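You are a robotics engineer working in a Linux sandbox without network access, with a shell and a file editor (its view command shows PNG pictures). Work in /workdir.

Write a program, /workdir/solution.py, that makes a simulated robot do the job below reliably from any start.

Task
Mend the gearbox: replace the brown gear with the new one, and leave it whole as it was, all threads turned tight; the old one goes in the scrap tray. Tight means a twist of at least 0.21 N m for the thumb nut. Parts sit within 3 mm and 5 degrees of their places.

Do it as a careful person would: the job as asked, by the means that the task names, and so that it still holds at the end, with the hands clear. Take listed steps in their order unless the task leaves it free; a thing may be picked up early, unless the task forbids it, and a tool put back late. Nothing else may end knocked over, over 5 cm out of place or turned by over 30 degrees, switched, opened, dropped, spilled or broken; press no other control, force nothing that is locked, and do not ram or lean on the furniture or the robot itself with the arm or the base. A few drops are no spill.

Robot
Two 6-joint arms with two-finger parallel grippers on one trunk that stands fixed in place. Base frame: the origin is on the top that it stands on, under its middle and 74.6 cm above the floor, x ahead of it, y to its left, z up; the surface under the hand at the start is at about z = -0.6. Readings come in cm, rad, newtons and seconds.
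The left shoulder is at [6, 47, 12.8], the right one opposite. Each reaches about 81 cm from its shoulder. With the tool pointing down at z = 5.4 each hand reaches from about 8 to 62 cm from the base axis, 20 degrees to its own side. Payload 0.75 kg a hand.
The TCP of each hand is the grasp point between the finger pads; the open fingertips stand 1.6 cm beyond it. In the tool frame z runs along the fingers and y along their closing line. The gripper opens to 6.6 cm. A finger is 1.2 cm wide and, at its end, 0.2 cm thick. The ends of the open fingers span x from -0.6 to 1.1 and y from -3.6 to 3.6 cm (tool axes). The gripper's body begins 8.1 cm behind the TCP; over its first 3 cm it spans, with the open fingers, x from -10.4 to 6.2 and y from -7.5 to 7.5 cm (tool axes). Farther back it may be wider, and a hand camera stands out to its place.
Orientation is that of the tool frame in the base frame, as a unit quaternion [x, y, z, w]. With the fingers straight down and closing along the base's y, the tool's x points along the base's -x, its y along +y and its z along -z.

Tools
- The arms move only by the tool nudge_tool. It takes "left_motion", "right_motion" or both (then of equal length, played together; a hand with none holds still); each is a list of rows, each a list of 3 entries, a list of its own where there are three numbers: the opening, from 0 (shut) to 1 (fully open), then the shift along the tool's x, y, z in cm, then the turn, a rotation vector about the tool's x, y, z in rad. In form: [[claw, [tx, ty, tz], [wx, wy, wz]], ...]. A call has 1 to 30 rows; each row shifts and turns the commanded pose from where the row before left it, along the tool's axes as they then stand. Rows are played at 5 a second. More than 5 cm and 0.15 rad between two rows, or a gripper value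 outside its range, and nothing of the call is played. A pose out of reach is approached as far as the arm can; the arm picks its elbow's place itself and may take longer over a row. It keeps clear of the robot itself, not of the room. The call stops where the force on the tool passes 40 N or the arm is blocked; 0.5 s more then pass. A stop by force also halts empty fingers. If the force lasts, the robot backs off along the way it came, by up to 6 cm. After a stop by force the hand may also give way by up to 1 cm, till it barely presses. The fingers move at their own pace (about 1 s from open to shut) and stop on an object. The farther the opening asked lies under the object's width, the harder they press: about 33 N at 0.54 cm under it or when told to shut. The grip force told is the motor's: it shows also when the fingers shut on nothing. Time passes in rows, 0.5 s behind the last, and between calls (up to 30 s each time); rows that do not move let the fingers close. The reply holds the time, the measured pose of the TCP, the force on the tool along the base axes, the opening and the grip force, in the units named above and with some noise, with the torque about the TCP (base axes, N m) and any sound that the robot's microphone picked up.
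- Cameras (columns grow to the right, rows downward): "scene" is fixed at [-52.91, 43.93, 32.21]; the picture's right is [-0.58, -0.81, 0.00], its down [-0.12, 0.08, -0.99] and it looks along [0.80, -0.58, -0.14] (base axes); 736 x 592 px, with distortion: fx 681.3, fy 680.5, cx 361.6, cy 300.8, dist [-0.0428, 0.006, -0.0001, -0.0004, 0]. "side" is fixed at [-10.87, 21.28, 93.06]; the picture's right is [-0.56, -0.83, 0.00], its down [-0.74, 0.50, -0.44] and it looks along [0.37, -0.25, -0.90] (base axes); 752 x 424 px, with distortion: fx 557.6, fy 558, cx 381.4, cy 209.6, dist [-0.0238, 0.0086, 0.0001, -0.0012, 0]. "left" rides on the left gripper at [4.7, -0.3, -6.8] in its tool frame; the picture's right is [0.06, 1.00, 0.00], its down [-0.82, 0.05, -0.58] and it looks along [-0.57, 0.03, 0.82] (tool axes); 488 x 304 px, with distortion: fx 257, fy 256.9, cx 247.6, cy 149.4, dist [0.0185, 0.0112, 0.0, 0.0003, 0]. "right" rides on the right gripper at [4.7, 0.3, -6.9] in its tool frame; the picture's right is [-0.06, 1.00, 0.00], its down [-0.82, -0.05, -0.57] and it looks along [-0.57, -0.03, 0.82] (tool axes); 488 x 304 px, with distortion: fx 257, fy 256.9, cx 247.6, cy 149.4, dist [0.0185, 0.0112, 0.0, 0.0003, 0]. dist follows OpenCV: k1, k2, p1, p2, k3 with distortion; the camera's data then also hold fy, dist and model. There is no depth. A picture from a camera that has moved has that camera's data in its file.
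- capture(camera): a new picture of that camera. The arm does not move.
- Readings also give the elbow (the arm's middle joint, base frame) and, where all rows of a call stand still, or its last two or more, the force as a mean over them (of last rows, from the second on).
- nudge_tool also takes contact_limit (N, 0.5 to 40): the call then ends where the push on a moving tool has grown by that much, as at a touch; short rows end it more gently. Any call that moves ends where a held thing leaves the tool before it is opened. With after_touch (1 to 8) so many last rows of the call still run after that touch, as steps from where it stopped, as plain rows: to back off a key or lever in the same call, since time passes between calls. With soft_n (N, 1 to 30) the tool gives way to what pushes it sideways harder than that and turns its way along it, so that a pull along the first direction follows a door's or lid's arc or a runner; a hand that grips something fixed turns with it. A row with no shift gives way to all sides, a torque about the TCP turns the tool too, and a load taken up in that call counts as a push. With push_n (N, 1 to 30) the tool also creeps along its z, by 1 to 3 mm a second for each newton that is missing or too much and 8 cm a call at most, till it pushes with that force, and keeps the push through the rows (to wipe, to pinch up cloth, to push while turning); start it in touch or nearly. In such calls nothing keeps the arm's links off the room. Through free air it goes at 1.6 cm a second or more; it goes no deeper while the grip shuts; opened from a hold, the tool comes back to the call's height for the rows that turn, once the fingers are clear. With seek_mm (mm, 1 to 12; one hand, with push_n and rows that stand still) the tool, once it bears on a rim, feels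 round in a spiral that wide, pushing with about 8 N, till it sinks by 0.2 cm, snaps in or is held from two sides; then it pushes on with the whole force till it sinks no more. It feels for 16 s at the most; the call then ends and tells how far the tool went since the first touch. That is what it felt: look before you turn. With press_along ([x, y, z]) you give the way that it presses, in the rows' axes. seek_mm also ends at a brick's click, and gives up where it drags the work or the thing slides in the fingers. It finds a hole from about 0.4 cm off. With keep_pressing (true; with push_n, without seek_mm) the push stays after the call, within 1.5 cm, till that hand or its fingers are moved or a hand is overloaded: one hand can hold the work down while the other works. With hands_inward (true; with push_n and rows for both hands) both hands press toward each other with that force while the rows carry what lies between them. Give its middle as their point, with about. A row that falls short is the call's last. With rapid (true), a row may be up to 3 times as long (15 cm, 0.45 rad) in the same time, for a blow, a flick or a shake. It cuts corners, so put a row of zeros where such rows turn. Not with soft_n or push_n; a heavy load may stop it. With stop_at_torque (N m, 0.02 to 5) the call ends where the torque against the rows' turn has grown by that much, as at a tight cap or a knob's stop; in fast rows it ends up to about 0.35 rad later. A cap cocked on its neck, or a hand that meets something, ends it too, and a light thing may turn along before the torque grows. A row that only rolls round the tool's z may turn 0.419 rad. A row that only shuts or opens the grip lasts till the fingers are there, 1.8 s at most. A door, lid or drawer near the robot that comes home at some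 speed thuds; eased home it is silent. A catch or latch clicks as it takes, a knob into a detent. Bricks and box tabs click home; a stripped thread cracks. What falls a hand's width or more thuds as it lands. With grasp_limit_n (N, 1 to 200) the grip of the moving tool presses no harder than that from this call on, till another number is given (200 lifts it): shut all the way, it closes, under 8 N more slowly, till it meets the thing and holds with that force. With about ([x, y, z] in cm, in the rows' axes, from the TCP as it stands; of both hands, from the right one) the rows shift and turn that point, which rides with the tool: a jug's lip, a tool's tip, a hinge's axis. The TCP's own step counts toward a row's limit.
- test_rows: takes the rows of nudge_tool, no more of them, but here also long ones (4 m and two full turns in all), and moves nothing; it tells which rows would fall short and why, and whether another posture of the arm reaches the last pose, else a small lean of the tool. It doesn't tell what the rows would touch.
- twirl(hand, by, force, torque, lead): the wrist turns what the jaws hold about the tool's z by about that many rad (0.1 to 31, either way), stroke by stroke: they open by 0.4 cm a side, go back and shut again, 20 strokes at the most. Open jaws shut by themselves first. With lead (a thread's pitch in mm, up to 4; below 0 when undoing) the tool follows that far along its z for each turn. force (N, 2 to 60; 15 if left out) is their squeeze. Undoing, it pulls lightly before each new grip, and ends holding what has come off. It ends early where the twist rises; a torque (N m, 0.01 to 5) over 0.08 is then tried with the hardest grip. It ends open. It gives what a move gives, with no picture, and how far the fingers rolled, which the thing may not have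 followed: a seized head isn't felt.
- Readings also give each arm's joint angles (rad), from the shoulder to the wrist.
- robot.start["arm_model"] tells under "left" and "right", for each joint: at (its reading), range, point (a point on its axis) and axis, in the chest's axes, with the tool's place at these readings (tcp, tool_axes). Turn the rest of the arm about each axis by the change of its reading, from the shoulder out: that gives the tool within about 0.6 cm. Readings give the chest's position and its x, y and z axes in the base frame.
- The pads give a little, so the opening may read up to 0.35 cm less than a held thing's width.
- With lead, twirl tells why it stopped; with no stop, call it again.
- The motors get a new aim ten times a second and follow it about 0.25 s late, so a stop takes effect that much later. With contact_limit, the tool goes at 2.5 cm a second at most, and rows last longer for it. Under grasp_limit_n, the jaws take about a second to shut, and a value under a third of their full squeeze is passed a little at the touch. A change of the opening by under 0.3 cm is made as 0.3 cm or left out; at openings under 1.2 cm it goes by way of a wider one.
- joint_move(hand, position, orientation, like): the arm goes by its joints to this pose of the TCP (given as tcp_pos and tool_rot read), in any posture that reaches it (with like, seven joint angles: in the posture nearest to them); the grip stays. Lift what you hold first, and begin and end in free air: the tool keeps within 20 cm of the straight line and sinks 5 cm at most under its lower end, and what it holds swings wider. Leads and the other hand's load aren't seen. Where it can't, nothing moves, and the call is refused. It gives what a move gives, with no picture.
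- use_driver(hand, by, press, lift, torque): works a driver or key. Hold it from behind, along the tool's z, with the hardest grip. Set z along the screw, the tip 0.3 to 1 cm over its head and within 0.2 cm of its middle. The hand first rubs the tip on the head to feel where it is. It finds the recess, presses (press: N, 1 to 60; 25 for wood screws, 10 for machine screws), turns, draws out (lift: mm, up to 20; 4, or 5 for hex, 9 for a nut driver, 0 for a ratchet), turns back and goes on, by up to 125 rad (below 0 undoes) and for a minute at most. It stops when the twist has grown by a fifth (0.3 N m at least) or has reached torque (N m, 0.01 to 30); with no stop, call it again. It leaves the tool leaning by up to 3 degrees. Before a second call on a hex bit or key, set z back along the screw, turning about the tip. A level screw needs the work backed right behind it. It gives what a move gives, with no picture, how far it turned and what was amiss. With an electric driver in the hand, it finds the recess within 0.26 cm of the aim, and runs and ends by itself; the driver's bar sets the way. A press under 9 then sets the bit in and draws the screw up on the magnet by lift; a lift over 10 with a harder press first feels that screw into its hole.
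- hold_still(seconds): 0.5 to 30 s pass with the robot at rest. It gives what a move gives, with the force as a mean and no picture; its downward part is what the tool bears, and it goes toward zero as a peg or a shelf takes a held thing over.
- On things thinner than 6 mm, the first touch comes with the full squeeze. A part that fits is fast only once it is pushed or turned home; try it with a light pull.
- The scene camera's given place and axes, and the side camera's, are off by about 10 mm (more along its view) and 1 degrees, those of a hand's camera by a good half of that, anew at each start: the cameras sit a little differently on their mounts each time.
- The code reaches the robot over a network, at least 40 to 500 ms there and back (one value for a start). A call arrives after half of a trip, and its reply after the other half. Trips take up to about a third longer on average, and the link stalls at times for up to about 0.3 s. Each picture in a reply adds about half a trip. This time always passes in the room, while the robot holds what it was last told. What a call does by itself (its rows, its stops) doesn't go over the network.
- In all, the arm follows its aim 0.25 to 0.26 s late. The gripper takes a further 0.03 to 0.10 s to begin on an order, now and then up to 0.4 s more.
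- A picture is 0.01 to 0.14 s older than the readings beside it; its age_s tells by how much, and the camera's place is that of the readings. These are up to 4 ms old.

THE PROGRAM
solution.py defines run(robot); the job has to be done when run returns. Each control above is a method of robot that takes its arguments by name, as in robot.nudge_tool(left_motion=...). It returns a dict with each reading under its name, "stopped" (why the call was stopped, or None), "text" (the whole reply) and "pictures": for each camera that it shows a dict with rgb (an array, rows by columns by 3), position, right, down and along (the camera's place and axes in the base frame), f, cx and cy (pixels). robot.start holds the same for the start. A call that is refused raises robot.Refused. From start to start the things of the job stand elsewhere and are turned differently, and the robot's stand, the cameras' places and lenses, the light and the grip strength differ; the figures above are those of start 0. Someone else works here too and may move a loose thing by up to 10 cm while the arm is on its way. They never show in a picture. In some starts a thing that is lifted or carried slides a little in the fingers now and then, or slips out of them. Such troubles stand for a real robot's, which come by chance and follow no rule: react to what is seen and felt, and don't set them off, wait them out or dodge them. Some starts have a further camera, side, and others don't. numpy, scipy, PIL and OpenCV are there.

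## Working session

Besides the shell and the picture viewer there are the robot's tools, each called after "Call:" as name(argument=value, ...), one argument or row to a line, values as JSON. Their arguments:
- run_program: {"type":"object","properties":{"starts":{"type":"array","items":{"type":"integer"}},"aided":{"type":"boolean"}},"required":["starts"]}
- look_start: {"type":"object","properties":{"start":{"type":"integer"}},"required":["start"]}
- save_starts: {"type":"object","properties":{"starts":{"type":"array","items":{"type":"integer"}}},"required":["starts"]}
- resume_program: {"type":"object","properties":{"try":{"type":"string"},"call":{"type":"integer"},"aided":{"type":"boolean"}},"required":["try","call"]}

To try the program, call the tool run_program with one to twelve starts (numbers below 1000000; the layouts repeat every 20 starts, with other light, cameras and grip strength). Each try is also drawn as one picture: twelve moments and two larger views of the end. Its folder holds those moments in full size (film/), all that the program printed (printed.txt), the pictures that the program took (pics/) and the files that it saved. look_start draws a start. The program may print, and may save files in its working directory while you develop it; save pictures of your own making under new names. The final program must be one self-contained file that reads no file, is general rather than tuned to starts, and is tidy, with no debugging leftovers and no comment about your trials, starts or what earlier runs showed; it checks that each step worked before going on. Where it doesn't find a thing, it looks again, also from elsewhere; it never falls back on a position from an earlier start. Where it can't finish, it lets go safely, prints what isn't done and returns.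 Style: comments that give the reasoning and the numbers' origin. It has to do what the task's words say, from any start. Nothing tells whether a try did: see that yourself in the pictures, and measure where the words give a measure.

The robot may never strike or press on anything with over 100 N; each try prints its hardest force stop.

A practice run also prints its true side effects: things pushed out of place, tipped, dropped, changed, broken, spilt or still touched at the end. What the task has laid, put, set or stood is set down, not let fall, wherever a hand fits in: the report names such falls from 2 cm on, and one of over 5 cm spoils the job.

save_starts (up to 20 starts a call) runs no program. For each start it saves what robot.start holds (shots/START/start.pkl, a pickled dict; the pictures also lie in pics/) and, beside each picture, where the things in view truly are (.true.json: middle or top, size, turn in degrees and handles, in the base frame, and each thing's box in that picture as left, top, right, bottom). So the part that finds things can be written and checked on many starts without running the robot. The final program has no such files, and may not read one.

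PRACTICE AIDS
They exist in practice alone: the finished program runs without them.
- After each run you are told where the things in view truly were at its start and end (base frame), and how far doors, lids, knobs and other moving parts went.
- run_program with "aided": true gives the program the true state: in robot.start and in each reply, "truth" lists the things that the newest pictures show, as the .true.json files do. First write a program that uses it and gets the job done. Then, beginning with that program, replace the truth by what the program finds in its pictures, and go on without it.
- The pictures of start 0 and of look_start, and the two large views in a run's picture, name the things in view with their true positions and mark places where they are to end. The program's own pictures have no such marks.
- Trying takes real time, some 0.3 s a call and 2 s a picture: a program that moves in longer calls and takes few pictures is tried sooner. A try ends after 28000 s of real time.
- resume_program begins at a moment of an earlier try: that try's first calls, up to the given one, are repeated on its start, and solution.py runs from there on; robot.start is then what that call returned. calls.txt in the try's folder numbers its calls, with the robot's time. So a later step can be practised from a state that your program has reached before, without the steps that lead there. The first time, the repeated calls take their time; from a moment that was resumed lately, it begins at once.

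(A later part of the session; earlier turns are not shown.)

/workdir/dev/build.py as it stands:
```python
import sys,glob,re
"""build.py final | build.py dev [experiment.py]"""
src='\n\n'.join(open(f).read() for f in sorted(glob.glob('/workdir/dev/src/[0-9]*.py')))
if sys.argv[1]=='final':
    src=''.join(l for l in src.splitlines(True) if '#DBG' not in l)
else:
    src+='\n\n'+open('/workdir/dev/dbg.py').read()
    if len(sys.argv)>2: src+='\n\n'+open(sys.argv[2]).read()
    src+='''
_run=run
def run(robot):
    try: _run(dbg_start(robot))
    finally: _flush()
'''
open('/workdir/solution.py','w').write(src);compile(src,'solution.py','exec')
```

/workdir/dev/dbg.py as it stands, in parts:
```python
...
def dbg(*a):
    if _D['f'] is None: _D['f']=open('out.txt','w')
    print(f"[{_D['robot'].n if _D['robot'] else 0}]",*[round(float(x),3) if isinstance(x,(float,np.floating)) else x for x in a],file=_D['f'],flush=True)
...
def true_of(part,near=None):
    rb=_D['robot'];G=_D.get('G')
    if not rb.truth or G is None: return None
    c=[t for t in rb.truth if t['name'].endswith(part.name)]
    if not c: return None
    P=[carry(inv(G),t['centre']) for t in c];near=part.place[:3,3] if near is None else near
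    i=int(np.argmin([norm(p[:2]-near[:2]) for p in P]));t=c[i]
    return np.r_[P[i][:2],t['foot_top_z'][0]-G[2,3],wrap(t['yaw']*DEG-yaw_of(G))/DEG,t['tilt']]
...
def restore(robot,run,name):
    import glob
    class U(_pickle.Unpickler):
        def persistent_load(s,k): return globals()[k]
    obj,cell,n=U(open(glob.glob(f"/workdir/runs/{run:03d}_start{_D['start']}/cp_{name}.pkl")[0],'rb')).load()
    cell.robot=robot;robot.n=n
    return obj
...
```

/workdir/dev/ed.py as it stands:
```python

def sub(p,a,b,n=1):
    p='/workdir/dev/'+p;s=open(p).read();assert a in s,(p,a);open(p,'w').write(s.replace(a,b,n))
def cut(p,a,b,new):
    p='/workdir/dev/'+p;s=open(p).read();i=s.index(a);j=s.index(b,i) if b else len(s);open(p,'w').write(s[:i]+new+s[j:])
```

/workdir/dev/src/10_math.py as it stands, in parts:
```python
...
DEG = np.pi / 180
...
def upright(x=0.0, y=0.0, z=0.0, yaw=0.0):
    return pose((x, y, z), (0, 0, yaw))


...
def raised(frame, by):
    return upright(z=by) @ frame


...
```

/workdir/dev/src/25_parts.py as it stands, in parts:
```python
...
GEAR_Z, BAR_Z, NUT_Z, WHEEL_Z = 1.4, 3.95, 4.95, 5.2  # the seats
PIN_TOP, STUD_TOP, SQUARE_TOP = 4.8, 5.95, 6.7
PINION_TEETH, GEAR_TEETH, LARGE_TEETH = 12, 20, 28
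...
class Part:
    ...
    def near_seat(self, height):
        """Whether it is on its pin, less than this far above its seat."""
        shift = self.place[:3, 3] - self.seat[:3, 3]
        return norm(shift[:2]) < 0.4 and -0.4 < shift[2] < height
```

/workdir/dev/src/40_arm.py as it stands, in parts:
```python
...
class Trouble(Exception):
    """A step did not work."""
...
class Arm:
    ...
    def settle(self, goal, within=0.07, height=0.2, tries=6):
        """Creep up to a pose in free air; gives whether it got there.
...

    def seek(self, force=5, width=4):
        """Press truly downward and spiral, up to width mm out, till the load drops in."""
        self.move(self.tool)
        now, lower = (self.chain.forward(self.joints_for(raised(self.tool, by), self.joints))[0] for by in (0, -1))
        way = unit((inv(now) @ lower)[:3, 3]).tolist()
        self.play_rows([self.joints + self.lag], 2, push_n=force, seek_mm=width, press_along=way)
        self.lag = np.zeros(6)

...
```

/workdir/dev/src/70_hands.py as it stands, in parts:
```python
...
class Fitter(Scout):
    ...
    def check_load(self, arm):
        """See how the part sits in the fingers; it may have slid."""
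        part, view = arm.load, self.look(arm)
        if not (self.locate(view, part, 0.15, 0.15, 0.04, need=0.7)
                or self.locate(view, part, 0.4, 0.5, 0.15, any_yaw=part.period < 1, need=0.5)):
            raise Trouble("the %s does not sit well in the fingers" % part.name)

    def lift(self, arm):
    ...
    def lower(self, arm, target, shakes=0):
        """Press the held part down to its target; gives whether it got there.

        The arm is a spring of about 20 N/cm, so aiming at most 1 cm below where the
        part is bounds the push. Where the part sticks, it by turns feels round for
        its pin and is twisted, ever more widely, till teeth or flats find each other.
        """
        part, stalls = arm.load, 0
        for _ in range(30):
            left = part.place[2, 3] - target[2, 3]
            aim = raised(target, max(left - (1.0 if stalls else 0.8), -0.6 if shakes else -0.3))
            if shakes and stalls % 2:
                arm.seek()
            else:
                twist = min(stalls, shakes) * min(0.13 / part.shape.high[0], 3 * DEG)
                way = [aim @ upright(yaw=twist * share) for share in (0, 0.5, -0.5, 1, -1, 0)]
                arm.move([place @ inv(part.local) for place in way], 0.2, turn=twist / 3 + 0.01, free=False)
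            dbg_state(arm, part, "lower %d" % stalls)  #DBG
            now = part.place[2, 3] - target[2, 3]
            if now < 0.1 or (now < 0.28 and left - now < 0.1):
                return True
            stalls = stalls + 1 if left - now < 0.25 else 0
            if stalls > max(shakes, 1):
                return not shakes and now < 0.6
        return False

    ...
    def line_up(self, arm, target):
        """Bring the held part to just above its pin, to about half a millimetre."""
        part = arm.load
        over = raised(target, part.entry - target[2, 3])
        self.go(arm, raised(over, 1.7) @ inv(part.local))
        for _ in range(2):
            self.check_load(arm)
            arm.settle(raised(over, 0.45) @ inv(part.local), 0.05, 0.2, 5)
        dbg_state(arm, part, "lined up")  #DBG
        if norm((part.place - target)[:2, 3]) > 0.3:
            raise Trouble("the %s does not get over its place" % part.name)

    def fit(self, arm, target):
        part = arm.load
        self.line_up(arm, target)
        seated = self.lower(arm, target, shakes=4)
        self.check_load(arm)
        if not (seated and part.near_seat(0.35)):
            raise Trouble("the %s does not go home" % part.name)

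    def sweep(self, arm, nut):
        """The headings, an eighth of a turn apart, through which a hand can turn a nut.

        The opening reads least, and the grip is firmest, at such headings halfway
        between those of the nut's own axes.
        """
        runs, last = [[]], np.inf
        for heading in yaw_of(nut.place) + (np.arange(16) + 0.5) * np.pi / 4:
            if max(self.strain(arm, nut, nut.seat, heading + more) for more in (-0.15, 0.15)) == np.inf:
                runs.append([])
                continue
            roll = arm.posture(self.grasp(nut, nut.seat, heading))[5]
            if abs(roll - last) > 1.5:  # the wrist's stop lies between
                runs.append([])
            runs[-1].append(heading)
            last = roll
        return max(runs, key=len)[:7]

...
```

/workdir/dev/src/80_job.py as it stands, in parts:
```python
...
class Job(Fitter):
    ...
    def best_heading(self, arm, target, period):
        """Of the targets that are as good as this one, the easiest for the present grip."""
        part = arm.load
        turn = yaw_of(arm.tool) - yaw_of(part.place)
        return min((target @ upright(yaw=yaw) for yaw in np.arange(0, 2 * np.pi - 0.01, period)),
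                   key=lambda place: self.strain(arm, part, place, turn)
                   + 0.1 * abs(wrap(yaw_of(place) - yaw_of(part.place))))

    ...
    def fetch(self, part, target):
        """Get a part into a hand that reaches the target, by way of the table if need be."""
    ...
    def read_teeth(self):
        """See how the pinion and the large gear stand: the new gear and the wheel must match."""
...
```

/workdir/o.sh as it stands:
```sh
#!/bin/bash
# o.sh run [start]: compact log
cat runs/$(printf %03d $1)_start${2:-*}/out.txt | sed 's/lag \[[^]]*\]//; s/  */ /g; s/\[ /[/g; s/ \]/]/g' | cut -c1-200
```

```bash
cd /workdir && cat > c.sh <<'E'
#!/bin/bash
# very compact log
./o.sh $1 $2 | grep -v -e learn -e spot | sed 's/ w \([0-9.]*\) [0-9.]* F/ w\1 F/; s/STATE //; s/ \(left\|right\) tool \[[^]]*\]//; s/locate //; s/hits //; s/share //; s/inhand/ih/; s/REPLY nudge_tool//; s/; the commanded.*//' | cut -c1-170
E
chmod +x c.sh; ./c.sh 22 2 | head -130
```

```text
[324] CHECKPOINT s5
[324] STEP refit new gear
[327] pinion 37 0.61 [-5.48 0.04 1.41 -0.42 0.28] true [-5.55 -0.05 1.42 -0.05 0.]
[329] large gear 174 0.83 [4.62 0.01 1.48 -0.03 0.26] true [4.6 0.06 1.42 -0.05 0.]
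[329] plan new gear left 0.287 135.0 True
[331] new gear 163 0.82 [18.6 -21.97 -0.04 1.88 0.38] true [18.72 -21.87 0.02 55.95 0.]
[335] settle 3 [0.09 0.03 0.03] [0.19 -0.16 -0.15]
[336] new gear 148 0.75 [18.6 -21.99 -0.03 1.99 0.29] true [18.72 -21.87 0.02 55.95 0.]
[338] settle 1 [-0.02 -0.02 0.09] [0.11 0.05 0.37]
[339] shut w2.07 F [-1.6 5.1 2.] T [-0.07 0.08 -0.03] part [18.6 -21.99 -0.03 1.99 0.29] true [18.63 -21.76 0.02 55.95 0.]
[340] new gear 134 0.77 [18.52 -21.93 -0.04 1.86 0.24] true [18.63 -21.76 0.02 55.95 0.] ih [-0.44 -0.02 -2.73 -134.92 0.58]
[341] lifted w2.07 F [-0.4 0. -2.4] T [-0.07 -0.04 0.01] part [18.27 -21.91 1.98 1.76 0.51] true [18.43 -21.74 1.92 55.95 1.]
[343] new gear 130 0.80 [-1.37 -0.32 6.69 -125.67 0.78] true [-1.35 -0.22 6.62 -71.05 1.] ih [-0.44 -0.03 -2.76 -134.81 1.25]
[345] settle 2 [0.01 0. 0.02] [0.45 -0.13 -0.17]
[346] new gear 140 0.82 [-1.48 -0.01 5.23 -125.71 0.33] true [-1.42 0.09 5.12 -72.05 1.] ih [-0.43 -0.03 -2.75 -134.8 1.02]
[346] settle 0 [0.04 -0. 0.02] [0.28 0.18 -0.15]
[346] lined up w2.04 F [-0.8 -0.9 1.4] T [0. 0. 0.07] part [-1.48 -0.01 5.23 -125.71 0.33] true [-1.42 0.09 5.12 -72.05 1.]
[347] lower 0 w2.04 F [0.6 0.7 10.1] T [0.15 0.16 -0.11] part [-1.7 0.12 4.69 -126.03 0.26] true [-1.72 0.12 4.62 -72.05 0.]
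[348] lower 0 w2.04 F [-1.4 2.1 18.4] T [0.29 0.29 -0.06] part [-1.59 0.21 4.68 -126.03 0.39] true [-1.61 0.21 4.62 -72.05 0.]
[350]  892.8 {'the left tool went since the first touch': [0.22, 0.05, 0.0]}
[350] lower 1 w2.04 F [0.1 0.7 7.] T [0.11 0.12 -0.07] part [-1.63 0.42 4.67 -126.45 0.2] true [-1.59 0.41 4.62 -72.05 0.]
[351] lower 2 w2.04 F [1.5 3. 23.4] T [0.3 0.19 -0.13] part [-1.32 0.48 4.71 -125.72 1.52] true [-1.29 0.48 4.62 -71.05 1.]
[353]  911.3 {'stopped': 'stopped in row 3 (left hand): it sank and bears again, or is held from two sides
[353] lower 3 w2.04 F [0.4 -0.2 2.] T [-0.01 -0.06 0.03] part [-1.43 0.01 1.43 -124.92 1.78] true [-1.43 -0.01 1.32 -70.05 1.]
[354] new gear 75 0.67 [-1.47 0.01 1.47 -124.12 2.37] true [-1.43 -0.01 1.32 -70.05 1.] ih [-0.46 -0.01 -2.72 -134. 0.84]
[354] new gear 75 0.66 [-1.47 0.01 1.47 -124.11 2.35] true [-1.43 -0.01 1.32 -70.05 1.] ih [-0.46 -0.01 -2.72 -134. 0.9]
[358] new gear 102 0.71 [-1.47 0. 1.48 -124.12 0.78] true [-1.43 -0.01 1.42 -70.05 0.]
[358] CHECKPOINT s6
[358] STEP refit bridge bar
[360] pinion 33 0.62 [-5.47 0.07 1.41 0.78 0.34] true [-5.45 -0.05 1.42 0.95 0.]
[362] large gear 159 0.81 [4.61 0.01 1.45 -0.17 0.18] true [4.6 0.06 1.42 -0.05 0.]
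[362] plan bridge bar left 0.836 0.0 True
[364] bridge bar 450 0.99 [-1.01 10.04 0.14 -0.28 0.21] true [-1.04 10.1 0.02 -0.05 0.]
[365] settle 0 [-0.04 -0.04 -0.13] [-0.01 0.08 0.23]
[366] bridge bar 458 1.00 [-0.99 10.08 0.09 -0.19 0.24] true [-1.04 10.1 0.02 -0.05 0.]
[367] settle 0 [0.06 -0.01 -0.01] [-0.05 -0.01 0.23]
[368] shut w2.55 F [-2.3 1.6 0.5] T [-0.06 -0.03 0.] part [-0.99 10.08 0.09 -0.19 0.24] true [-1.05 10. 0.02 -0.05 0.]
[369] bridge bar 347 0.96 [-0.97 10. 0.02 -0.09 0.59] true [-1.05 10. 0.02 -0.05 0.] ih [-0.19 -0.02 -1.64 0.34 0.74]
[370] lifted w2.55 F [0.2 -0.2 -4.7] T [-0.01 -0.07 -0.04] part [-1.11 9.86 2.07 -0.09 0.76] true [-1.16 9.91 2.02 -0.05 0.]
[372] bridge bar 310 0.87 [-0.15 0.14 8.54 0.17 0.74] true [-0.11 0.18 8.32 0.95 1.] ih [-0.18 -0.03 -1.66 0.24 1.11]
[373] settle 1 [-0.02 0.02 -0.2] [-0.25 0.19 0.01]
[374] bridge bar 290 0.86 [0.03 -0.01 7.31 -0.02 0.32] true [-0.02 0.07 7.22 -0.05 1.] ih [-0.17 -0.04 -1.67 0.23 1.53]
[374] settle 0 [-0.02 0. -0.16] [0.23 0.21 0.02]
[374] lined up w2.55 F [-0.1 0.1 0.5] T [0.05 0.07 -0.01] part [0.03 -0.01 7.31 -0.02 0.32] true [-0.02 0.07 7.22 -0.05 1.]
[375] lower 0 w2.55 F [1.5 -0.5 0.9] T [0.04 0.1 -0.01] part [-0.07 0.06 6.52 -0.1 0.18] true [-0.12 0.08 6.42 -0.05 2.]
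[376] lower 0 w2.55 F [-0.1 -0.6 0.6] T [0.03 0.08 -0.06] part [0. -0.07 5.61 -0.26 0.24] true [-0.03 -0.03 5.52 -0.05 2.]
[377] lower 0 w2.55 F [0.5 -1.7 4.7] T [0.32 0.06 -0.02] part [-0.02 -0.04 4.95 -0.03 0.41] true [-0.03 -0.03 4.22 -0.05 4.]
[378] lower 0 w2.55 F [-0.6 -0.3 2.7] T [-0.09 0.04 0.] part [0.05 -0.01 4.41 -0.2 0.61] true [-0.02 0.07 3.92 -0.05 3.]
[379] lower 0 w2.55 F [-1.7 2.8 5.2] T [-0.07 -0.07 0.04] part [0.08 -0.02 3.96 -0.2 0.57] true [0.08 0.06 3.92 -0.05 1.]
[380] bridge bar 248 0.89 [0.05 -0.02 3.99 -0.45 0.18] true [0.08 0.06 3.92 -0.05 1.] ih [-0.2 -0.04 -1.64 -0.07 1.71]
[384] bridge bar 294 0.95 [0.01 -0.03 4.02 -0.39 0.21] true [0.08 0.06 3.92 -0.05 0.]
[384] CHECKPOINT s7
[384] STEP tighten thumb nut
[384] plan thumb nut left 0.054 247.5 True
[386] thumb nut 83 0.94 [4.05 -10.96 -0. -119.48 0.51] true [4.03 -10.93 0.02 -119.05 0.]
[387] settle 0 [0.03 -0.03 -0.11] [-0.14 0.2 -0.47]
[388] thumb nut 91 0.93 [4.02 -10.97 -0.01 -119.16 0.21] true [4.03 -10.93 0.02 -119.05 0.]
[393] settle 4 [-0.1 -0.07 -0.15] [-0.07 0.3 0.51]
[394] shut w2.69 F [-0.8 3.1 0.4] T [0.05 0.06 0.] part [4.02 -10.97 -0.01 -119.16 0.21] true [4.14 -10.84 0.02 -119.05 0.]
[395] thumb nut 80 0.97 [4.03 -10.95 -0. -119.68 0.26] true [4.14 -10.84 0.02 -119.05 0.] ih [-0.34 -0.01 -2.12 112.58 0.17]
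[396] lifted w2.69 F [-0.3 0.4 -3.] T [-0.06 -0.07 -0.01] part [3.91 -11.08 2.21 -119.79 0.67] true [3.92 -11.02 2.22 -120.05 1.]
[398] thumb nut 78 0.98 [10.96 -0.33 7.62 -75.21 0.19] true [10.9 -0.19 7.62 -75.05 0.] ih [-0.33 -0.01 -2.15 112.72 0.28]
[399] settle 1 [0.02 -0.03 -0.08] [0.19 0.1 -0.07]
[400] thumb nut 78 0.98 [10.81 0.03 6.47 -74.8 0.27] true [10.73 0.12 6.42 -75.05 1.] ih [-0.32 -0.01 -2.15 112.52 0.2]
[400] settle 0 [-0.01 -0.04 -0.07] [0.27 0.03 0.09]
[400] lined up w2.69 F [0.2 -1.6 1.2] T [0.08 0.02 -0.04] part [10.81 0.03 6.47 -74.8 0.27] true [10.73 0.12 6.42 -75.05 1.]
[401] on stud w2.69 F [1.4 -1.1 11.3] T [0.2 0.01 -0.09] part [10.84 -0.05 5.69 -74.8 0.24] true [10.82 0.01 5.72 -75.05 0.]
[404] thumb nut 79 0.96 [10.8 0. 5.61 15.71 0.18] true [10.82 0.01 5.62 15.95 0.] ih [-0.32 -0.01 -2.14 112.54 0.58]
[405] pull w2.69 F [-2.2 2.1 -20.6] T [0.05 -0.19 -0.07] part [10.81 -0.01 5.61 15.71 0.33] true [10.82 0.01 5.62 15.95 0.]
[411] settle 2 [0.04 0.02 -0.06] [0.37 0.09 -0.33]
[412] shut w2.69 F [4.1 -4.9 -0.4] T [0. -0.03 -0.05] part [10.79 -0. 5.61 15.71 0.33] true [10.82 0.01 5.62 15.95 0.]
[413] thumb nut 76 0.96 [10.85 -0.01 5.6 15.66 1.03] true [10.82 0.01 5.62 15.95 0.] ih [-0.36 -0.03 -2.01 -157.53 1.45]
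[414]  1028.6 {'stopped': 'stopped in row 3 (left hand): the torque grew by the amount asked
[414] twist -0.21 w2.69 F [1. -1.2 1.2] T [-0.29 -0.27 -0.11] part [10.85 -0.02 5.61 13.06 0.75] true [10.82 0.01 5.62 12.95 0.]
[415] twist -0.04 w2.69 F [-6.7 7. 1.3] T [-0.12 -0.63 0.06] part [10.85 -0.02 5.61 9.16 0.49] true [10.82 0.01 5.62 8.95 0.]
[416] twist -0.03 w2.69 F [-3.2 6.9 2.6] T [-0.47 -0.02 0.07] part [10.84 -0.02 5.56 -80.77 0.2] true [10.82 0.01 5.52 -81.05 0.]
[417] twist -0.05 w2.69 F [3. -4. -0.4] T [-0.02 0.22 0.04] part [10.84 -0.08 5.52 -170.75 0.46] true [10.82 0.01 5.52 -170.05 0.]
[418] twist 0.01 w2.69 F [4.1 -7.1 -0.6] T [0.03 -0.09 0.08] part [10.81 -0.04 5.48 106.01 0.13] true [10.82 0.01 5.52 105.95 0.]
[422] settle 1 [0.03 -0.11 -0.09] [0.05 0.13 -0.82]
[423] shut w2.69 F [1.2 -1.7 -0.3] T [-0.1 0.19 -0.07] part [10.81 -0.04 5.48 106.01 0.13] true [10.82 0.01 5.52 105.95 0.]
[424] thumb nut 75 0.95 [10.85 -0.02 5.51 105.74 0.97] true [10.82 0.01 5.52 105.95 0.] ih [-0.31 -0.02 -2.22 -67.68 0.9]
[425]  1063.5 {'stopped': 'stopped in row 3 (left hand): the torque grew by the amount asked
[425] twist -0.20 w2.69 F [-1.1 0.5 1.2] T [-0.3 -0.29 -0.12] part [10.85 -0.03 5.51 102.01 0.48] true [10.82 0.01 5.52 102.95 0.]
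[426] twist 0.04 w2.69 F [-3.5 2.7 1.1] T [0.23 -0.31 0.12] part [10.85 -0.03 5.51 97.95 0.41] true [10.82 0.01 5.52 97.95 0.]
[427] twist 0.10 w2.69 F [-2.8 4.1 1.2] T [0.22 0.04 0.17] part [10.83 -0.03 5.45 8.17 0.2] true [10.82 0.01 5.42 8.95 0.]
[428] twist -0.01 w2.69 F [2.2 -3.6 0.9] T [0.13 0.17 0.07] part [10.81 -0.03 5.44 -82.11 0.23] true [10.82 0.01 5.42 -82.05 0.]
[429] twist 0.02 w2.69 F [4. -7.6 0.2] T [0.19 -0.1 0.1] part [10.83 -0.02 5.39 -164.48 0.22] true [10.82 0.01 5.42 -164.05 0.]
[434] settle 2 [-0.03 -0.05 -0.1] [-0.26 0.33 -0.33]
[435] shut w2.69 F [5.7 -6.8 0.3] T [0.07 0.12 -0.08] part [10.83 -0.02 5.39 -164.48 0.22] true [10.82 0.01 5.42 -164.05 0.]
[436] thumb nut 76 0.96 [10.86 -0.01 5.42 -164.47 0.58] true [10.82 0.01 5.42 -164.05 0.] ih [-0.33 -0.01 -2.02 22.47 0.26]
[437]  1098.6 {'stopped': 'stopped in row 3 (left hand): the torque grew by the amount asked
[437] twist -0.20 w2.69 F [0.5 -0.5 1.9] T [-0.29 -0.15 -0.12] part [10.86 -0.02 5.42 -169.99 0.22] true [10.82 0.01 5.42 -169.05 0.]
[438] twist 0.01 w2.69 F [1.1 -1.6 3.4] T [0.16 -0.07 0.09] part [10.86 -0.03 5.43 -173.98 0.18] true [10.82 0.01 5.42 -173.05 0.]
[439] twist 0.05 w2.69 F [-5.2 5.6 1.2] T [-0.39 0.12 0.13] part [10.84 -0.02 5.39 96.25 0.45] true [10.82 0.01 5.32 96.95 0.]
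[440] twist 0.00 w2.69 F [1.3 -3.7 -0.3] T [-0.03 0.24 0.09] part [10.83 -0.03 5.34 6.09 0.33] true [10.82 0.01 5.32 6.95 0.]
[441] twist 0.00 w2.69 F [2.9 -5.8 0.6] T [0.39 -0.04 0.09] part [10.8 -0.02 5.31 -74.8 0.2] true [10.82 0.01 5.32 -74.05 0.]
[445] settle 1 [0.07 -0.03 0.04] [0.2 0.11 -0.17]
[446] shut w2.66 F [6.5 -7.1 0.6] T [0. 0.12 -0.06] part [10.8 -0.02 5.31 -74.8 0.2] true [10.82 0.01 5.32 -74.05 0.]
[447] thumb nut 78 0.95 [10.85 -0.03 5.32 -74.51 0.48] true [10.82 0.01 5.32 -74.05 0.] ih [-0.44 -0.02 -1.97 112.72 0.67]
[448]  1132.2 {'stopped': 'stopped in row 3 (left hand): the torque grew by the amount asked
[448] twist -0.19 w2.66 F [-0.5 0.2 0.3] T [-0.21 -0.24 -0.1] part [10.84 -0. 5.34 -85.5 0.35] true [10.82 0.01 5.32 -85.05 0.]
[449] twist 0.00 w2.66 F [-6.6 8.5 2.] T [-0.14 -0.49 0.09] part [10.84 -0.02 5.33 -89.01 0.15] true [10.82 0.01 5.32 -89.05 0.]
[450] twist 0.00 w2.66 F [-5.5 8.3 1.] T [-0.18 -0.12 0.09] part [10.81 -0.05 5.27 -179.03 0.29] true [10.82 0.01 5.22 -179.05 0.]
[451] twist -0.01 w2.66 F [2.6 -3.7 1.6] T [0.05 -0.06 0.08] part [10.81 -0.05 5.22 90.64 0.09] true [10.82 0.01 5.22 90.95 0.]
[452] twist 0.00 w2.66 F [4.7 -6. -0.3] T [0.08 -0.11 0.09] part [10.83 -0.04 5.19 15.8 0.15] true [10.82 0.01 5.22 15.95 0.]
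[457] settle 2 [-0.02 -0. -0.01] [0.02 -0.03 -0.17]
[458] shut w2.69 F [6.7 -8.9 -0.2] T [0.16 0.18 0.12] part [10.83 -0.04 5.19 15.8 0.15] true [10.82 0.01 5.22 15.95 0.]
[459] thumb nut 76 0.96 [10.85 -0.03 5.23 15.63 0.37] true [10.82 0.01 5.22 15.95 0.] ih [-0.3 -0.01 -1.92 -157.38 0.05]
[460] twist 0.01 w2.66 F [-2.3 1.1 0.1] T [-0.02 -0.04 0.1] part [10.84 -0.03 5.22 -74.18 0.18] true [10.82 0.01 5.22 -74.05 0.]
[461] twist 0.00 w2.66 F [5.7 -7.1 1.7] T [-0.25 -0.05 0.09] part [10.81 -0.03 5.16 -164.01 0.22] true [10.82 0.01 5.12 -164.05 0.]
[462] twist 0.00 w2.66 F [1.9 -2.7 -0.1] T [-0.11 -0.1 0.09] part [10.83 -0.01 5.13 105.93 0.22] true [10.82 0.01 5.12 105.95 0.]
[468] settle 3 [0.01 0.11 0.07] [0.17 -0.21 -0.5]
[469] shut w2.69 F [-3.3 5.5 2.1] T [-0.01 0.32 -0.02] part [10.83 -0.01 5.13 105.93 0.22] true [10.82 0.01 5.12 105.95 0.]
[470] thumb nut 75 0.93 [10.85 -0.03 5.13 105.76 0.34] true [10.82 0.01 5.12 105.95 0.] ih [-0.34 -0.01 -1.88 -67.4 0.31]
[471] twist 0.02 w2.66 F [-4.2 5.7 0.1] T [-0.27 -0.02 0.11] part [10.86 -0.03 5.1 15.8 0.18] true [10.82 0.01 5.12 15.95 0.]
[472] twist -0.01 w2.66 F [4.4 -6. -3.1] T [-0.05 0.1 0.08] part [10.84 -0.04 5.08 -74.44 0.19] true [10.82 0.01 5.02 -74.05 0.]
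[473] twist 0.00 w2.66 F [2.5 -6.5 -1.6] T [-0.02 -0.2 0.09] part [10.81 -0.05 5.02 -164.32 0.18] true [10.82 0.01 5.02 -164.05 0.]
[480] settle 4 [0.12 0.04 0.02] [0.18 -0.05 -0.33]
[481] shut w2.66 F [5.5 -8.7 -0.7] T [0.11 0.03 -0.07] part [10.81 -0.05 5.02 -164.32 0.18] true [10.82 0.01 5.02 -164.05 0.]
[482] thumb nut 69 0.86 [10.85 -0.03 5.04 -164.18 0.43] true [10.82 0.01 5.02 -164.05 0.] ih [-0.47 -0.01 -1.96 22.74 0.55]
[483]  1242.9 {'stopped': 'stopped in row 3 (left hand): the torque grew by the amount asked
[483] twist -0.20 w2.66 F [-0.5 -0.9 2.8] T [-0.33 -0.19 -0.11] part [10.81 -0.02 5.06 -174.09 0.22] true [10.82 0.01 5.02 -174.05 0.]
[484] twist 0.02 w2.66 F [3.6 -6.7 2.9] T [0.3 -0.01 0.11] part [10.83 -0.02 5.06 -177.85 0.22] true [10.82 0.01 5.02 -178.05 0.]
[485] twist 0.02 w2.66 F [-3.8 6.3 3.] T [0.08 0.1 0.11] part [10.83 -0.04 5.01 92.61 0.22] true [10.82 0.01 5.02 92.95 0.]
[486] twist 0.03 w2.66 F [4.3 -6.9 1.8] T [0.04 0.33 0.12] part [10.84 -0.03 4.96 2.54 0.25] true [10.82 0.01 4.92 2.95 0.]
[487]  1258.6 {'stopped': 'stopped in row 14 (left hand): the torque grew by the amount asked
[487] twist -0.31 w2.66 F [1. -0.5 1.2] T [-0.04 0.13 -0.22] part [10.82 -0.02 4.94 -72.69 0.3] true [10.82 0.01 4.92 -72.05 0.]
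[492] settle 2 [0.02 0. -0.06] [0.04 0.13 -0.5]
[493] shut w2.69 F [2. -1. -0.1] T [-0.07 0.04 -0.09] part [10.82 -0.02 4.94 -72.69 0.3] true [10.82 0.01 4.92 -72.05 0.]
[494] thumb nut 67 0.87 [10.86 -0.02 4.95 -73.05 0.67] true [10.82 0.01 4.92 -72.05 0.] ih [-0.24 -0.01 -2.15 113.57 0.5]
```

```bash
cd /workdir && ./c.sh 22 2 | grep -B7 -A3 'held twist' | sed 's/F \[[^]]*\]//' | cut -c1-150; ./c.sh 22 2 | tail -22; cat runs/022_start2/printed.txt; ls runs/022_start2 | grep -v jpg
```

```text
[487]  1258.6 {'stopped': 'stopped in row 14 (left hand): the torque grew by the amount asked
[487] twist -0.31 w2.66  T [-0.04 0.13 -0.22] part [10.82 -0.02 4.94 -72.69 0.3] true [10.82 0.01 4.92 -72.05 0.]
[492] settle 2 [0.02 0. -0.06] [0.04 0.13 -0.5]
[493] shut w2.69  T [-0.07 0.04 -0.09] part [10.82 -0.02 4.94 -72.69 0.3] true [10.82 0.01 4.92 -72.05 0.]
[494] thumb nut 67 0.87 [10.86 -0.02 4.95 -73.05 0.67] true [10.82 0.01 4.92 -72.05 0.] ih [-0.24 -0.01 -2.15 113.57 0.5]
[495] twist 0.29 w2.69  T [-0.13 -0.48 0.38] part [10.86 -0.03 4.96 -76.94 0.3] true [10.82 0.01 4.92 -76.05 0.]
[496] twist 0.40 w2.69  T [0.04 -0.43 0.49] part [10.85 -0.02 4.94 -80.51 0.13] true [10.82 0.01 4.92 -80.05 0.]
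[499] held twist 0.23 [0.35, 0.32, 0.29] 0.09
[500] twist 0.49 w2.69  T [-0.21 -0.39 0.58] part [10.84 -0.02 4.95 -83.93 0.31] true [10.82 0.01 4.92 -83.05 0.]
[503] held twist 0.297 [0.45, 0.38, 0.33] 0.09
[504] twist 0.49 w2.69  T [-0.28 -0.54 0.58] part [10.85 -0.02 4.96 -87.6 0.13] true [10.82 0.01 4.92 -86.05 0.]
[507] held twist 0.273 [0.4, 0.38, 0.31] 0.09
[508] twist 0.56 w2.69  T [0.14 0. 0.65] part [10.84 -0.03 4.96 -90.97 0.2] true [10.82 0.01 4.92 -89.05 0.]
[511] held twist 0.373 [0.51, 0.46, 0.42] 0.09
[515] thumb nut 66 0.80 [10.85 0. 4.94 -90.35 0.84] true [10.82 0.01 4.92 -90.05 0.]
[515] CHECKPOINT s8
[515] STEP tighten thumb nut
--
[605] shut w2.66  T [-0.07 -0.09 -0.01] part [-10.81 -0. 4.95 -58.01 0.22] true [-10.76 0.01 4.92 -58.05 0.]
[606] thumb nut 64 0.83 [-10.79 -0.01 4.97 -58.42 0.72] true [-10.76 0.01 4.92 -58.05 0.] ih [-0.18 -0.01 -2.08 112.82 0.62]
[607]  1594.9 {'stopped': 'stopped in row 3 (left hand): the torque grew by the amount asked
[607] twist -0.29 w2.69  T [-0.17 -0.23 -0.19] part [-10.79 -0.01 4.96 -59.88 0.38] true [-10.76 0.01 4.92 -59.05 0.]
[608] twist 0.19 w2.66  T [0.23 0.15 0.29] part [-10.79 -0.01 4.96 -62.81 0.29] true [-10.76 0.01 4.92 -62.05 0.]
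[609] twist 0.25 w2.69  T [0.08 -0.31 0.35] part [-10.77 -0.02 4.97 -66.61 0.28] true [-10.76 0.01 4.92 -66.05 0.]
[610] twist 0.37 w2.69  T [0.11 0.13 0.47] part [-10.78 -0. 4.96 -70.66 0.38] true [-10.76 0.01 4.92 -70.05 0.]
[613] held twist 0.183 [0.31, 0.25, 0.29] 0.1
[614] twist 0.44 w2.69  T [0.04 0.13 0.54] part [-10.8 -0.01 4.95 -74.06 0.37] true [-10.76 0.01 4.92 -73.05 0.]
[617] held twist 0.217 [0.4, 0.33, 0.22] 0.1
[618] twist 0.47 w2.69  T [0.06 -0.02 0.57] part [-10.79 -0.01 4.96 -77.37 0.5] true [-10.76 0.01 4.92 -76.05 0.]
[621] held twist 0.293 [0.5, 0.37, 0.31] 0.1
[622] twist 0.59 w2.69  T [0.08 0.04 0.69] part [-10.79 -0.01 4.96 -80.78 0.49] true [-10.76 0.01 4.92 -79.05 0.]
[625] held twist 0.297 [0.51, 0.36, 0.32] 0.1
[626] twist 0.60 w2.69  T [0.17 0.11 0.7] part [-10.78 -0.02 4.96 -83.79 0.48] true [-10.76 0.01 4.92 -82.05 0.]
[629] held twist 0.32 [0.51, 0.42, 0.33] 0.1
[630] twist 0.61 w2.69  T [0.1 0.01 0.71] part [-10.76 -0.03 4.95 -87.45 0.25] true [-10.76 0.01 4.92 -84.05 0.]
[633] held twist 0.3 [0.48, 0.39, 0.33] 0.1
[634] twist 0.63 w2.72  T [0.27 0.15 0.73] part [-10.75 -0.03 4.94 -90.47 0.27] true [-10.76 0.01 4.92 -87.05 0.]
[637] held twist 0.343 [0.54, 0.41, 0.38] 0.1
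[641] thumb nut 77 0.86 [-10.82 -0. 4.95 -86.6 0.17] true [-10.76 0.01 4.92 -87.05 0.]
[641] CHECKPOINT s9
[641] STEP refit hand wheel
[637] held twist 0.343 [0.54, 0.41, 0.38] 0.1
[641] thumb nut 77 0.86 [-10.82 -0. 4.95 -86.6 0.17] true [-10.76 0.01 4.92 -87.05 0.]
[641] CHECKPOINT s9
[641] STEP refit hand wheel
[641] plan hand wheel left 0.001 0.0 True
[643] hand wheel 130 0.97 [-5.95 -12.05 -0.09 59.97 0.34] true [-5.91 -12.06 0.02 59.95 0.]
[644] settle 0 [0.08 -0.03 -0.06] [-0.19 -0.33 0.29]
[645] hand wheel 165 0.97 [-6. -12.08 -0.04 59.57 0.37] true [-5.91 -12.06 0.02 59.95 0.]
[647] settle 1 [0.04 0.02 0.07] [0.01 0.1 -0.01]
[648] shut w4.96 F [1.9 -3.4 0.3] T [-0.06 -0.01 0.06] part [-6. -12.08 -0.04 59.57 0.37] true [-6.01 -12.05 0.02 59.95 0.]
[649] hand wheel 152 0.94 [-6.15 -12.02 -0.05 59.88 0.22] true [-6.01 -12.05 0.02 59.95 0.] ih [-0.34 0.01 -2.94 0.08 0.2]
[650] lifted w4.96 F [-1.3 0.2 -4.5] T [-0.05 -0.06 0.05] part [-6.24 -12.09 2.29 59.77 0.43] true [-6.11 -12.04 2.32 59.95 0.]
[652] hand wheel 128 0.84 [-5.69 -0.04 8.48 -0.22 1.21] true [-5.65 -0.04 8.42 0.95 1.] ih [-0.36 -0.01 -2.92 -0.62 0.54]
[656] settle 4 [-0. -0.02 -0.04] [-0.33 0.29 -0.19]
[657] hand wheel 125 0.82 [-5.48 0.03 7.2 0.73 0.51] true [-5.54 0.05 7.12 1.95 1.] ih [-0.35 -0.02 -2.93 -0.83 0.51]
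[657] settle 0 [0. -0.02 -0.05] [-0.23 0.45 0.05]
[657] lined up w4.96 F [-0.6 1.7 -3.2] T [-0.1 -0.01 -0.04] part [-5.48 0.03 7.2 0.73 0.51] true [-5.54 0.05 7.12 1.95 1.]
[658] lower 0 w4.96 F [-0.4 1.7 1.] T [-0.05 -0.01 -0.03] part [-5.57 -0.11 6.4 0.8 0.33] true [-5.56 -0.15 6.32 1.95 0.]
[659] lower 0 w4.96 F [0.2 -1.6 2.] T [0.03 0.07 0.02] part [-5.49 -0.06 5.76 0.8 0.21] true [-5.45 -0.05 5.62 1.95 0.]
[660] lower 0 w4.96 F [-1.2 1.4 6.1] T [0.11 0.13 0.02] part [-5.48 -0.04 5.26 0.79 0.1] true [-5.45 -0.05 5.12 1.95 1.]
[661] hand wheel 126 0.82 [-5.44 -0.01 5.23 1.46 0.82] true [-5.45 -0.05 5.12 1.95 1.] ih [-0.32 0. -2.93 -0.2 0.53]
[665] hand wheel 103 0.79 [-5.4 -0.01 5.23 1.8 1.36] true [-5.45 -0.05 5.22 1.95 0.]
thumb nut tightened to 0.37 N m
thumb nut tightened to 0.34 N m
calls.txt
cp_s5.pkl
cp_s6.pkl
cp_s7.pkl
cp_s8.pkl
cp_s9.pkl
film
film.png
joints.pkl
log.pkl
out.txt
pics
printed.txt
solution.py
```

View /workdir/runs/022_start2/film.png

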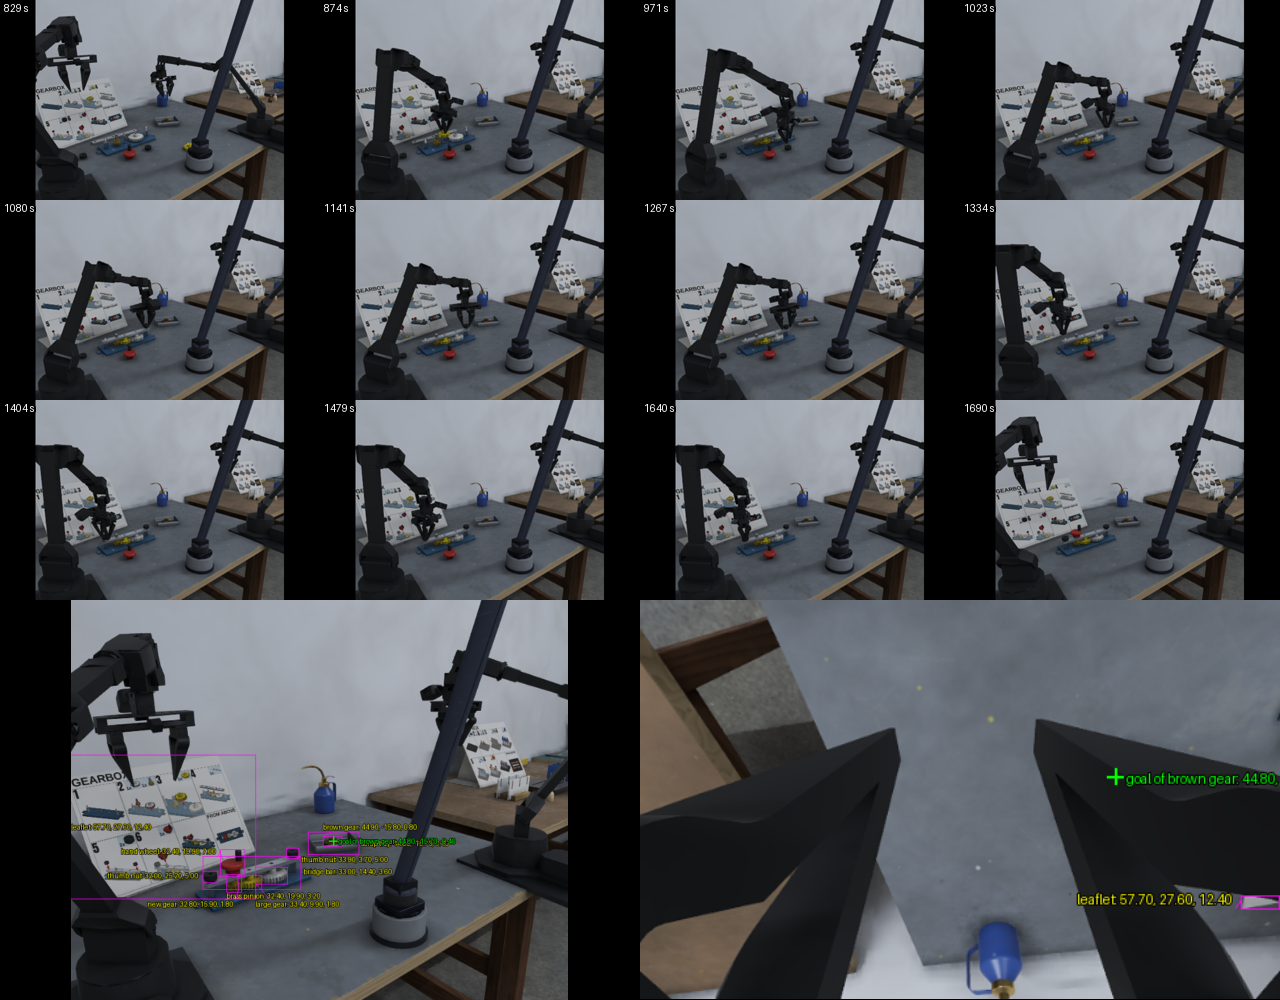

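```bash
cd /workdir/dev && python3 - <<'E'
from ed import *
sub('src/25_parts.py','PIN_TOP, STUD_TOP, SQUARE_TOP = 4.8, 5.95, 6.7','PIN_TOP, STUD_TOP, SQUARE_TOP = 4.7, 5.95, 6.7')
sub('src/40_arm.py','def seek(self, force=5, width=4)','def seek(self, force=4, width=6)')
sub('src/70_hands.py','aiming at most 1 cm below','aiming at most 0.7 cm below')
sub('src/70_hands.py','max(left - (1.0 if stalls else 0.8), -0.6 if shakes else -0.3)','max(left - (0.5 if stalls else 0.7), -0.4 if shakes else -0.25)')
sub('src/70_hands.py','stalls = stalls + 1 if left - now < 0.25 else 0','stalls = stalls + 1 if left - now < 0.2 else 0')
sub('src/70_hands.py','arm.settle(raised(over, 0.45) @','arm.settle(raised(over, 0.35) @')
cut('src/70_hands.py','    def fit(self, arm','    def sweep(','''    def fit(self, arm, target):
        part = arm.load
        for _ in range(3):
            self.line_up(arm, target)
            seated = self.lower(arm, target, shakes=4)
            self.check_load(arm)
            if seated and part.near_seat(0.35):
                return
            self.lift(arm)
        raise Trouble("the %s does not go home" % part.name)

''')
E
cat > e2.py <<'E'
def run(robot):
    t=robot.start['time'];name={0:'s5',1:'s6',2:'s9'}[int(np.searchsorted([880,1200],t))]
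    job=restore(robot,22,name);part={'s5':job.new,'s6':job.bar,'s9':job.wheel}[name]
    if name=='s5': job.read_teeth()
    arm=job.fetch(part,part.seat);T=job.best_heading(arm,part.seat,part.period)
    y={'s5':7,'s6':1.0,'s9':8}[name]
    for off in [(0,0,0),(.15,0,0),(0,-.15,0),(-.2,.15,0),(0,0,y),(.1,.2,-y),(-.1,-.25,y/2),(0,0,0)]:
        dbg('OFFSET',off);n=robot.n
        try: job.fit(arm,upright(*off[:2])@T@upright(yaw=off[2]*DEG));print(off,'ok',robot.n-n,true_of(part));job.lift(arm)
        except Trouble as e: print(off,e)
E
python3 build.py dev e2.py
```

```text
(no output)
```

Call:
resume_program(
  try="022_start2",
  call=324,
  aided=true,
)

```text
start 2: the program ran to its end; ended at 1240 s after 166 calls; force stops 0; side effects: gd gear is still touched; picture: runs/023_start2/film.png
truly, at the start (base frame, cm): brass pinion middle [32.4, 20.0, 3.2], turned -85.0 degrees; large gear middle [33.4, 9.9, 1.8], turned -85.0 degrees; new gear middle [12.8, -6.1, 0.4], turned -29.0 degrees; bridge bar middle [32.9, 14.5, 3.6], turned -85.0 degrees; hand wheel middle [32.4, 20.0, 7.0], turned -85.0 degrees; thumb nut middle [32.0, 25.2, 5.0], turned -85.0 degrees; thumb nut middle [33.9, 3.7, 5.0], turned -85.0 degrees; brown gear middle [32.8, 15.9, 1.8], turned -85.0 degrees; scrap top [44.8, -15.7, -0.4], turned 70.0 degrees; scrap tray middle [44.8, -15.7, 0.4], turned 70.0 degrees; leaflet middle [57.7, 27.6, 12.4], turned -75.0 degrees
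truly, at the end (base frame, cm): brass pinion middle [32.5, 20.0, 3.2], turned -61.0 degrees; large gear middle [33.4, 9.9, 1.8], turned -74.0 degrees; new gear middle [32.6, 15.8, 6.1], turned -139.0 degrees; bridge bar middle [42.9, 16.4, -0.3], turned -85.0 degrees; hand wheel middle [20.4, 19.3, 1.8], turned -25.0 degrees; thumb nut middle [31.1, 35.5, 0.0], turned 35.0 degrees; thumb nut middle [22.4, 9.5, 0.0], turned 156.0 degrees; brown gear middle [44.9, -15.8, 0.8], turned 101.0 degrees; scrap top [44.8, -15.7, -0.4], turned 70.0 degrees; leaflet middle [57.7, 27.6, 12.4], turned -75.0 degrees; scrap tray middle [44.8, -15.7, 0.4], turned 70.0 degrees
(0, 0, 0) ok 17 [ -1.43  -0.01   1.32 -70.05   1.  ]
(0.15, 0, 0) ok 22 [ -1.43  -0.01   1.32 -61.05   1.  ]
(0, -0.15, 0) ok 13 [ -1.43  -0.01   1.32 -55.05   1.  ]
(-0.2, 0.15, 0) ok 13 [ -1.43  -0.01   1.32 -54.05   1.  ]
(0, 0, 7) ok 21 [ -1.43  -0.01   1.42 -46.05   0.  ]
(0.1, 0.2, -7) ok 12 [ -1.43  -0.01   1.32 -60.05   1.  ]
(-0.1, -0.25, 3.5) ok 20 [ -1.43  -0.01   1.32 -50.05   1.  ]
(0, 0, 0) ok 22 [ -1.43  -0.01   1.32 -53.05   1.  ]
```

Call:
resume_program(
  try="022_start2",
  call=358,
  aided=true,
)

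```text
start 2: the program ran to its end; ended at 1194 s after 136 calls; force stops 0; side effects: gd bridge is still touched; picture: runs/024_start2/film.png
truly, at the start (base frame, cm): brass pinion middle [32.4, 20.0, 3.2], turned -85.0 degrees; large gear middle [33.4, 9.9, 1.8], turned -85.0 degrees; new gear middle [12.8, -6.1, 0.4], turned -29.0 degrees; bridge bar middle [32.9, 14.5, 3.6], turned -85.0 degrees; hand wheel middle [32.4, 20.0, 7.0], turned -85.0 degrees; thumb nut middle [32.0, 25.2, 5.0], turned -85.0 degrees; thumb nut middle [33.9, 3.7, 5.0], turned -85.0 degrees; brown gear middle [32.8, 15.9, 1.8], turned -85.0 degrees; scrap top [44.8, -15.7, -0.4], turned 70.0 degrees; scrap tray middle [44.8, -15.7, 0.4], turned 70.0 degrees; leaflet middle [57.7, 27.6, 12.4], turned -75.0 degrees
truly, at the end (base frame, cm): brass pinion middle [32.4, 20.0, 3.2], turned -84.0 degrees; large gear middle [33.4, 9.9, 1.8], turned -85.0 degrees; new gear middle [32.8, 15.9, 1.8], turned -155.0 degrees; bridge bar middle [32.8, 14.7, 7.9], turned -85.0 degrees; hand wheel middle [20.4, 19.3, 1.8], turned -25.0 degrees; thumb nut middle [31.1, 35.5, 0.0], turned 35.0 degrees; thumb nut middle [22.4, 9.5, 0.0], turned 156.0 degrees; brown gear middle [44.9, -15.8, 0.8], turned 101.0 degrees; scrap top [44.8, -15.7, -0.4], turned 70.0 degrees; leaflet middle [57.7, 27.6, 12.4], turned -75.0 degrees; scrap tray middle [44.8, -15.7, 0.4], turned 70.0 degrees
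(0, 0, 0) ok 16 [ 0.08  0.06  3.92 -0.05  1.  ]
(0.15, 0, 0) ok 10 [ 0.08  0.06  3.92 -0.05  2.  ]
(0, -0.15, 0) ok 12 [ 0.07 -0.04  3.92 -0.05  2.  ]
(-0.2, 0.15, 0) ok 15 [-0.13 -0.02  3.92 -0.05  2.  ]
(0, 0, 1.0) ok 13 [-0.13 -0.02  3.92 -0.05  1.  ]
(0.1, 0.2, -1.0) ok 14 [-0.13 -0.02  3.92 -0.05  2.  ]
(-0.1, -0.25, 0.5) ok 17 [ 0.08  0.06  3.92 -0.05  2.  ]
(0, 0, 0) ok 19 [-0.13 -0.02  3.92 -0.05  1.  ]
```

Call:
resume_program(
  try="022_start2",
  call=641,
  aided=true,
)

```text
start 2: the program ran to its end; ended at 1857 s after 105 calls; force stops 0; side effects: gd crank is still touched; picture: runs/025_start2/film.png
truly, at the start (base frame, cm): brass pinion middle [32.4, 20.0, 3.2], turned -85.0 degrees; large gear middle [33.4, 9.9, 1.8], turned -85.0 degrees; new gear middle [12.8, -6.1, 0.4], turned -29.0 degrees; bridge bar middle [32.9, 14.5, 3.6], turned -85.0 degrees; hand wheel middle [32.4, 20.0, 7.0], turned -85.0 degrees; thumb nut middle [32.0, 25.2, 5.0], turned -85.0 degrees; thumb nut middle [33.9, 3.7, 5.0], turned -85.0 degrees; brown gear middle [32.8, 15.9, 1.8], turned -85.0 degrees; scrap top [44.8, -15.7, -0.4], turned 70.0 degrees; scrap tray middle [44.8, -15.7, 0.4], turned 70.0 degrees; leaflet middle [57.7, 27.6, 12.4], turned -75.0 degrees
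truly, at the end (base frame, cm): brass pinion middle [32.4, 19.9, 3.2], turned -83.0 degrees; large gear middle [33.4, 9.9, 1.8], turned -85.0 degrees; new gear middle [32.8, 15.9, 1.8], turned -158.0 degrees; bridge bar middle [33.0, 14.4, 3.6], turned -85.0 degrees; hand wheel middle [32.3, 20.1, 10.2], turned -83.0 degrees; thumb nut middle [32.0, 25.2, 5.0], turned -172.0 degrees; thumb nut middle [33.9, 3.7, 5.0], turned -175.0 degrees; brown gear middle [44.9, -15.8, 0.8], turned 101.0 degrees; scrap top [44.8, -15.7, -0.4], turned 70.0 degrees; leaflet middle [57.7, 27.6, 12.4], turned -75.0 degrees; scrap tray middle [44.8, -15.7, 0.4], turned 70.0 degrees
(0, 0, 0) ok 9 [-5.44  0.04  5.22  1.95  0.  ]
(0.15, 0, 0) ok 11 [-5.44  0.04  5.22  0.95  0.  ]
(0, -0.15, 0) ok 13 [-5.55 -0.05  5.12  0.95  1.  ]
(-0.2, 0.15, 0) ok 8 [-5.64  0.06  5.22  0.95  1.  ]
(0, 0, 8) ok 11 [-5.55 -0.05  5.12  8.95  1.  ]
(0.1, 0.2, -8) ok 11 [-5.53  0.15  5.22 -6.05  1.  ]
(-0.1, -0.25, 4.0) ok 11 [-5.64  0.06  5.12  4.95  1.  ]
(0, 0, 0) ok 14 [-5.55 -0.05  5.12  1.95  1.  ]
```

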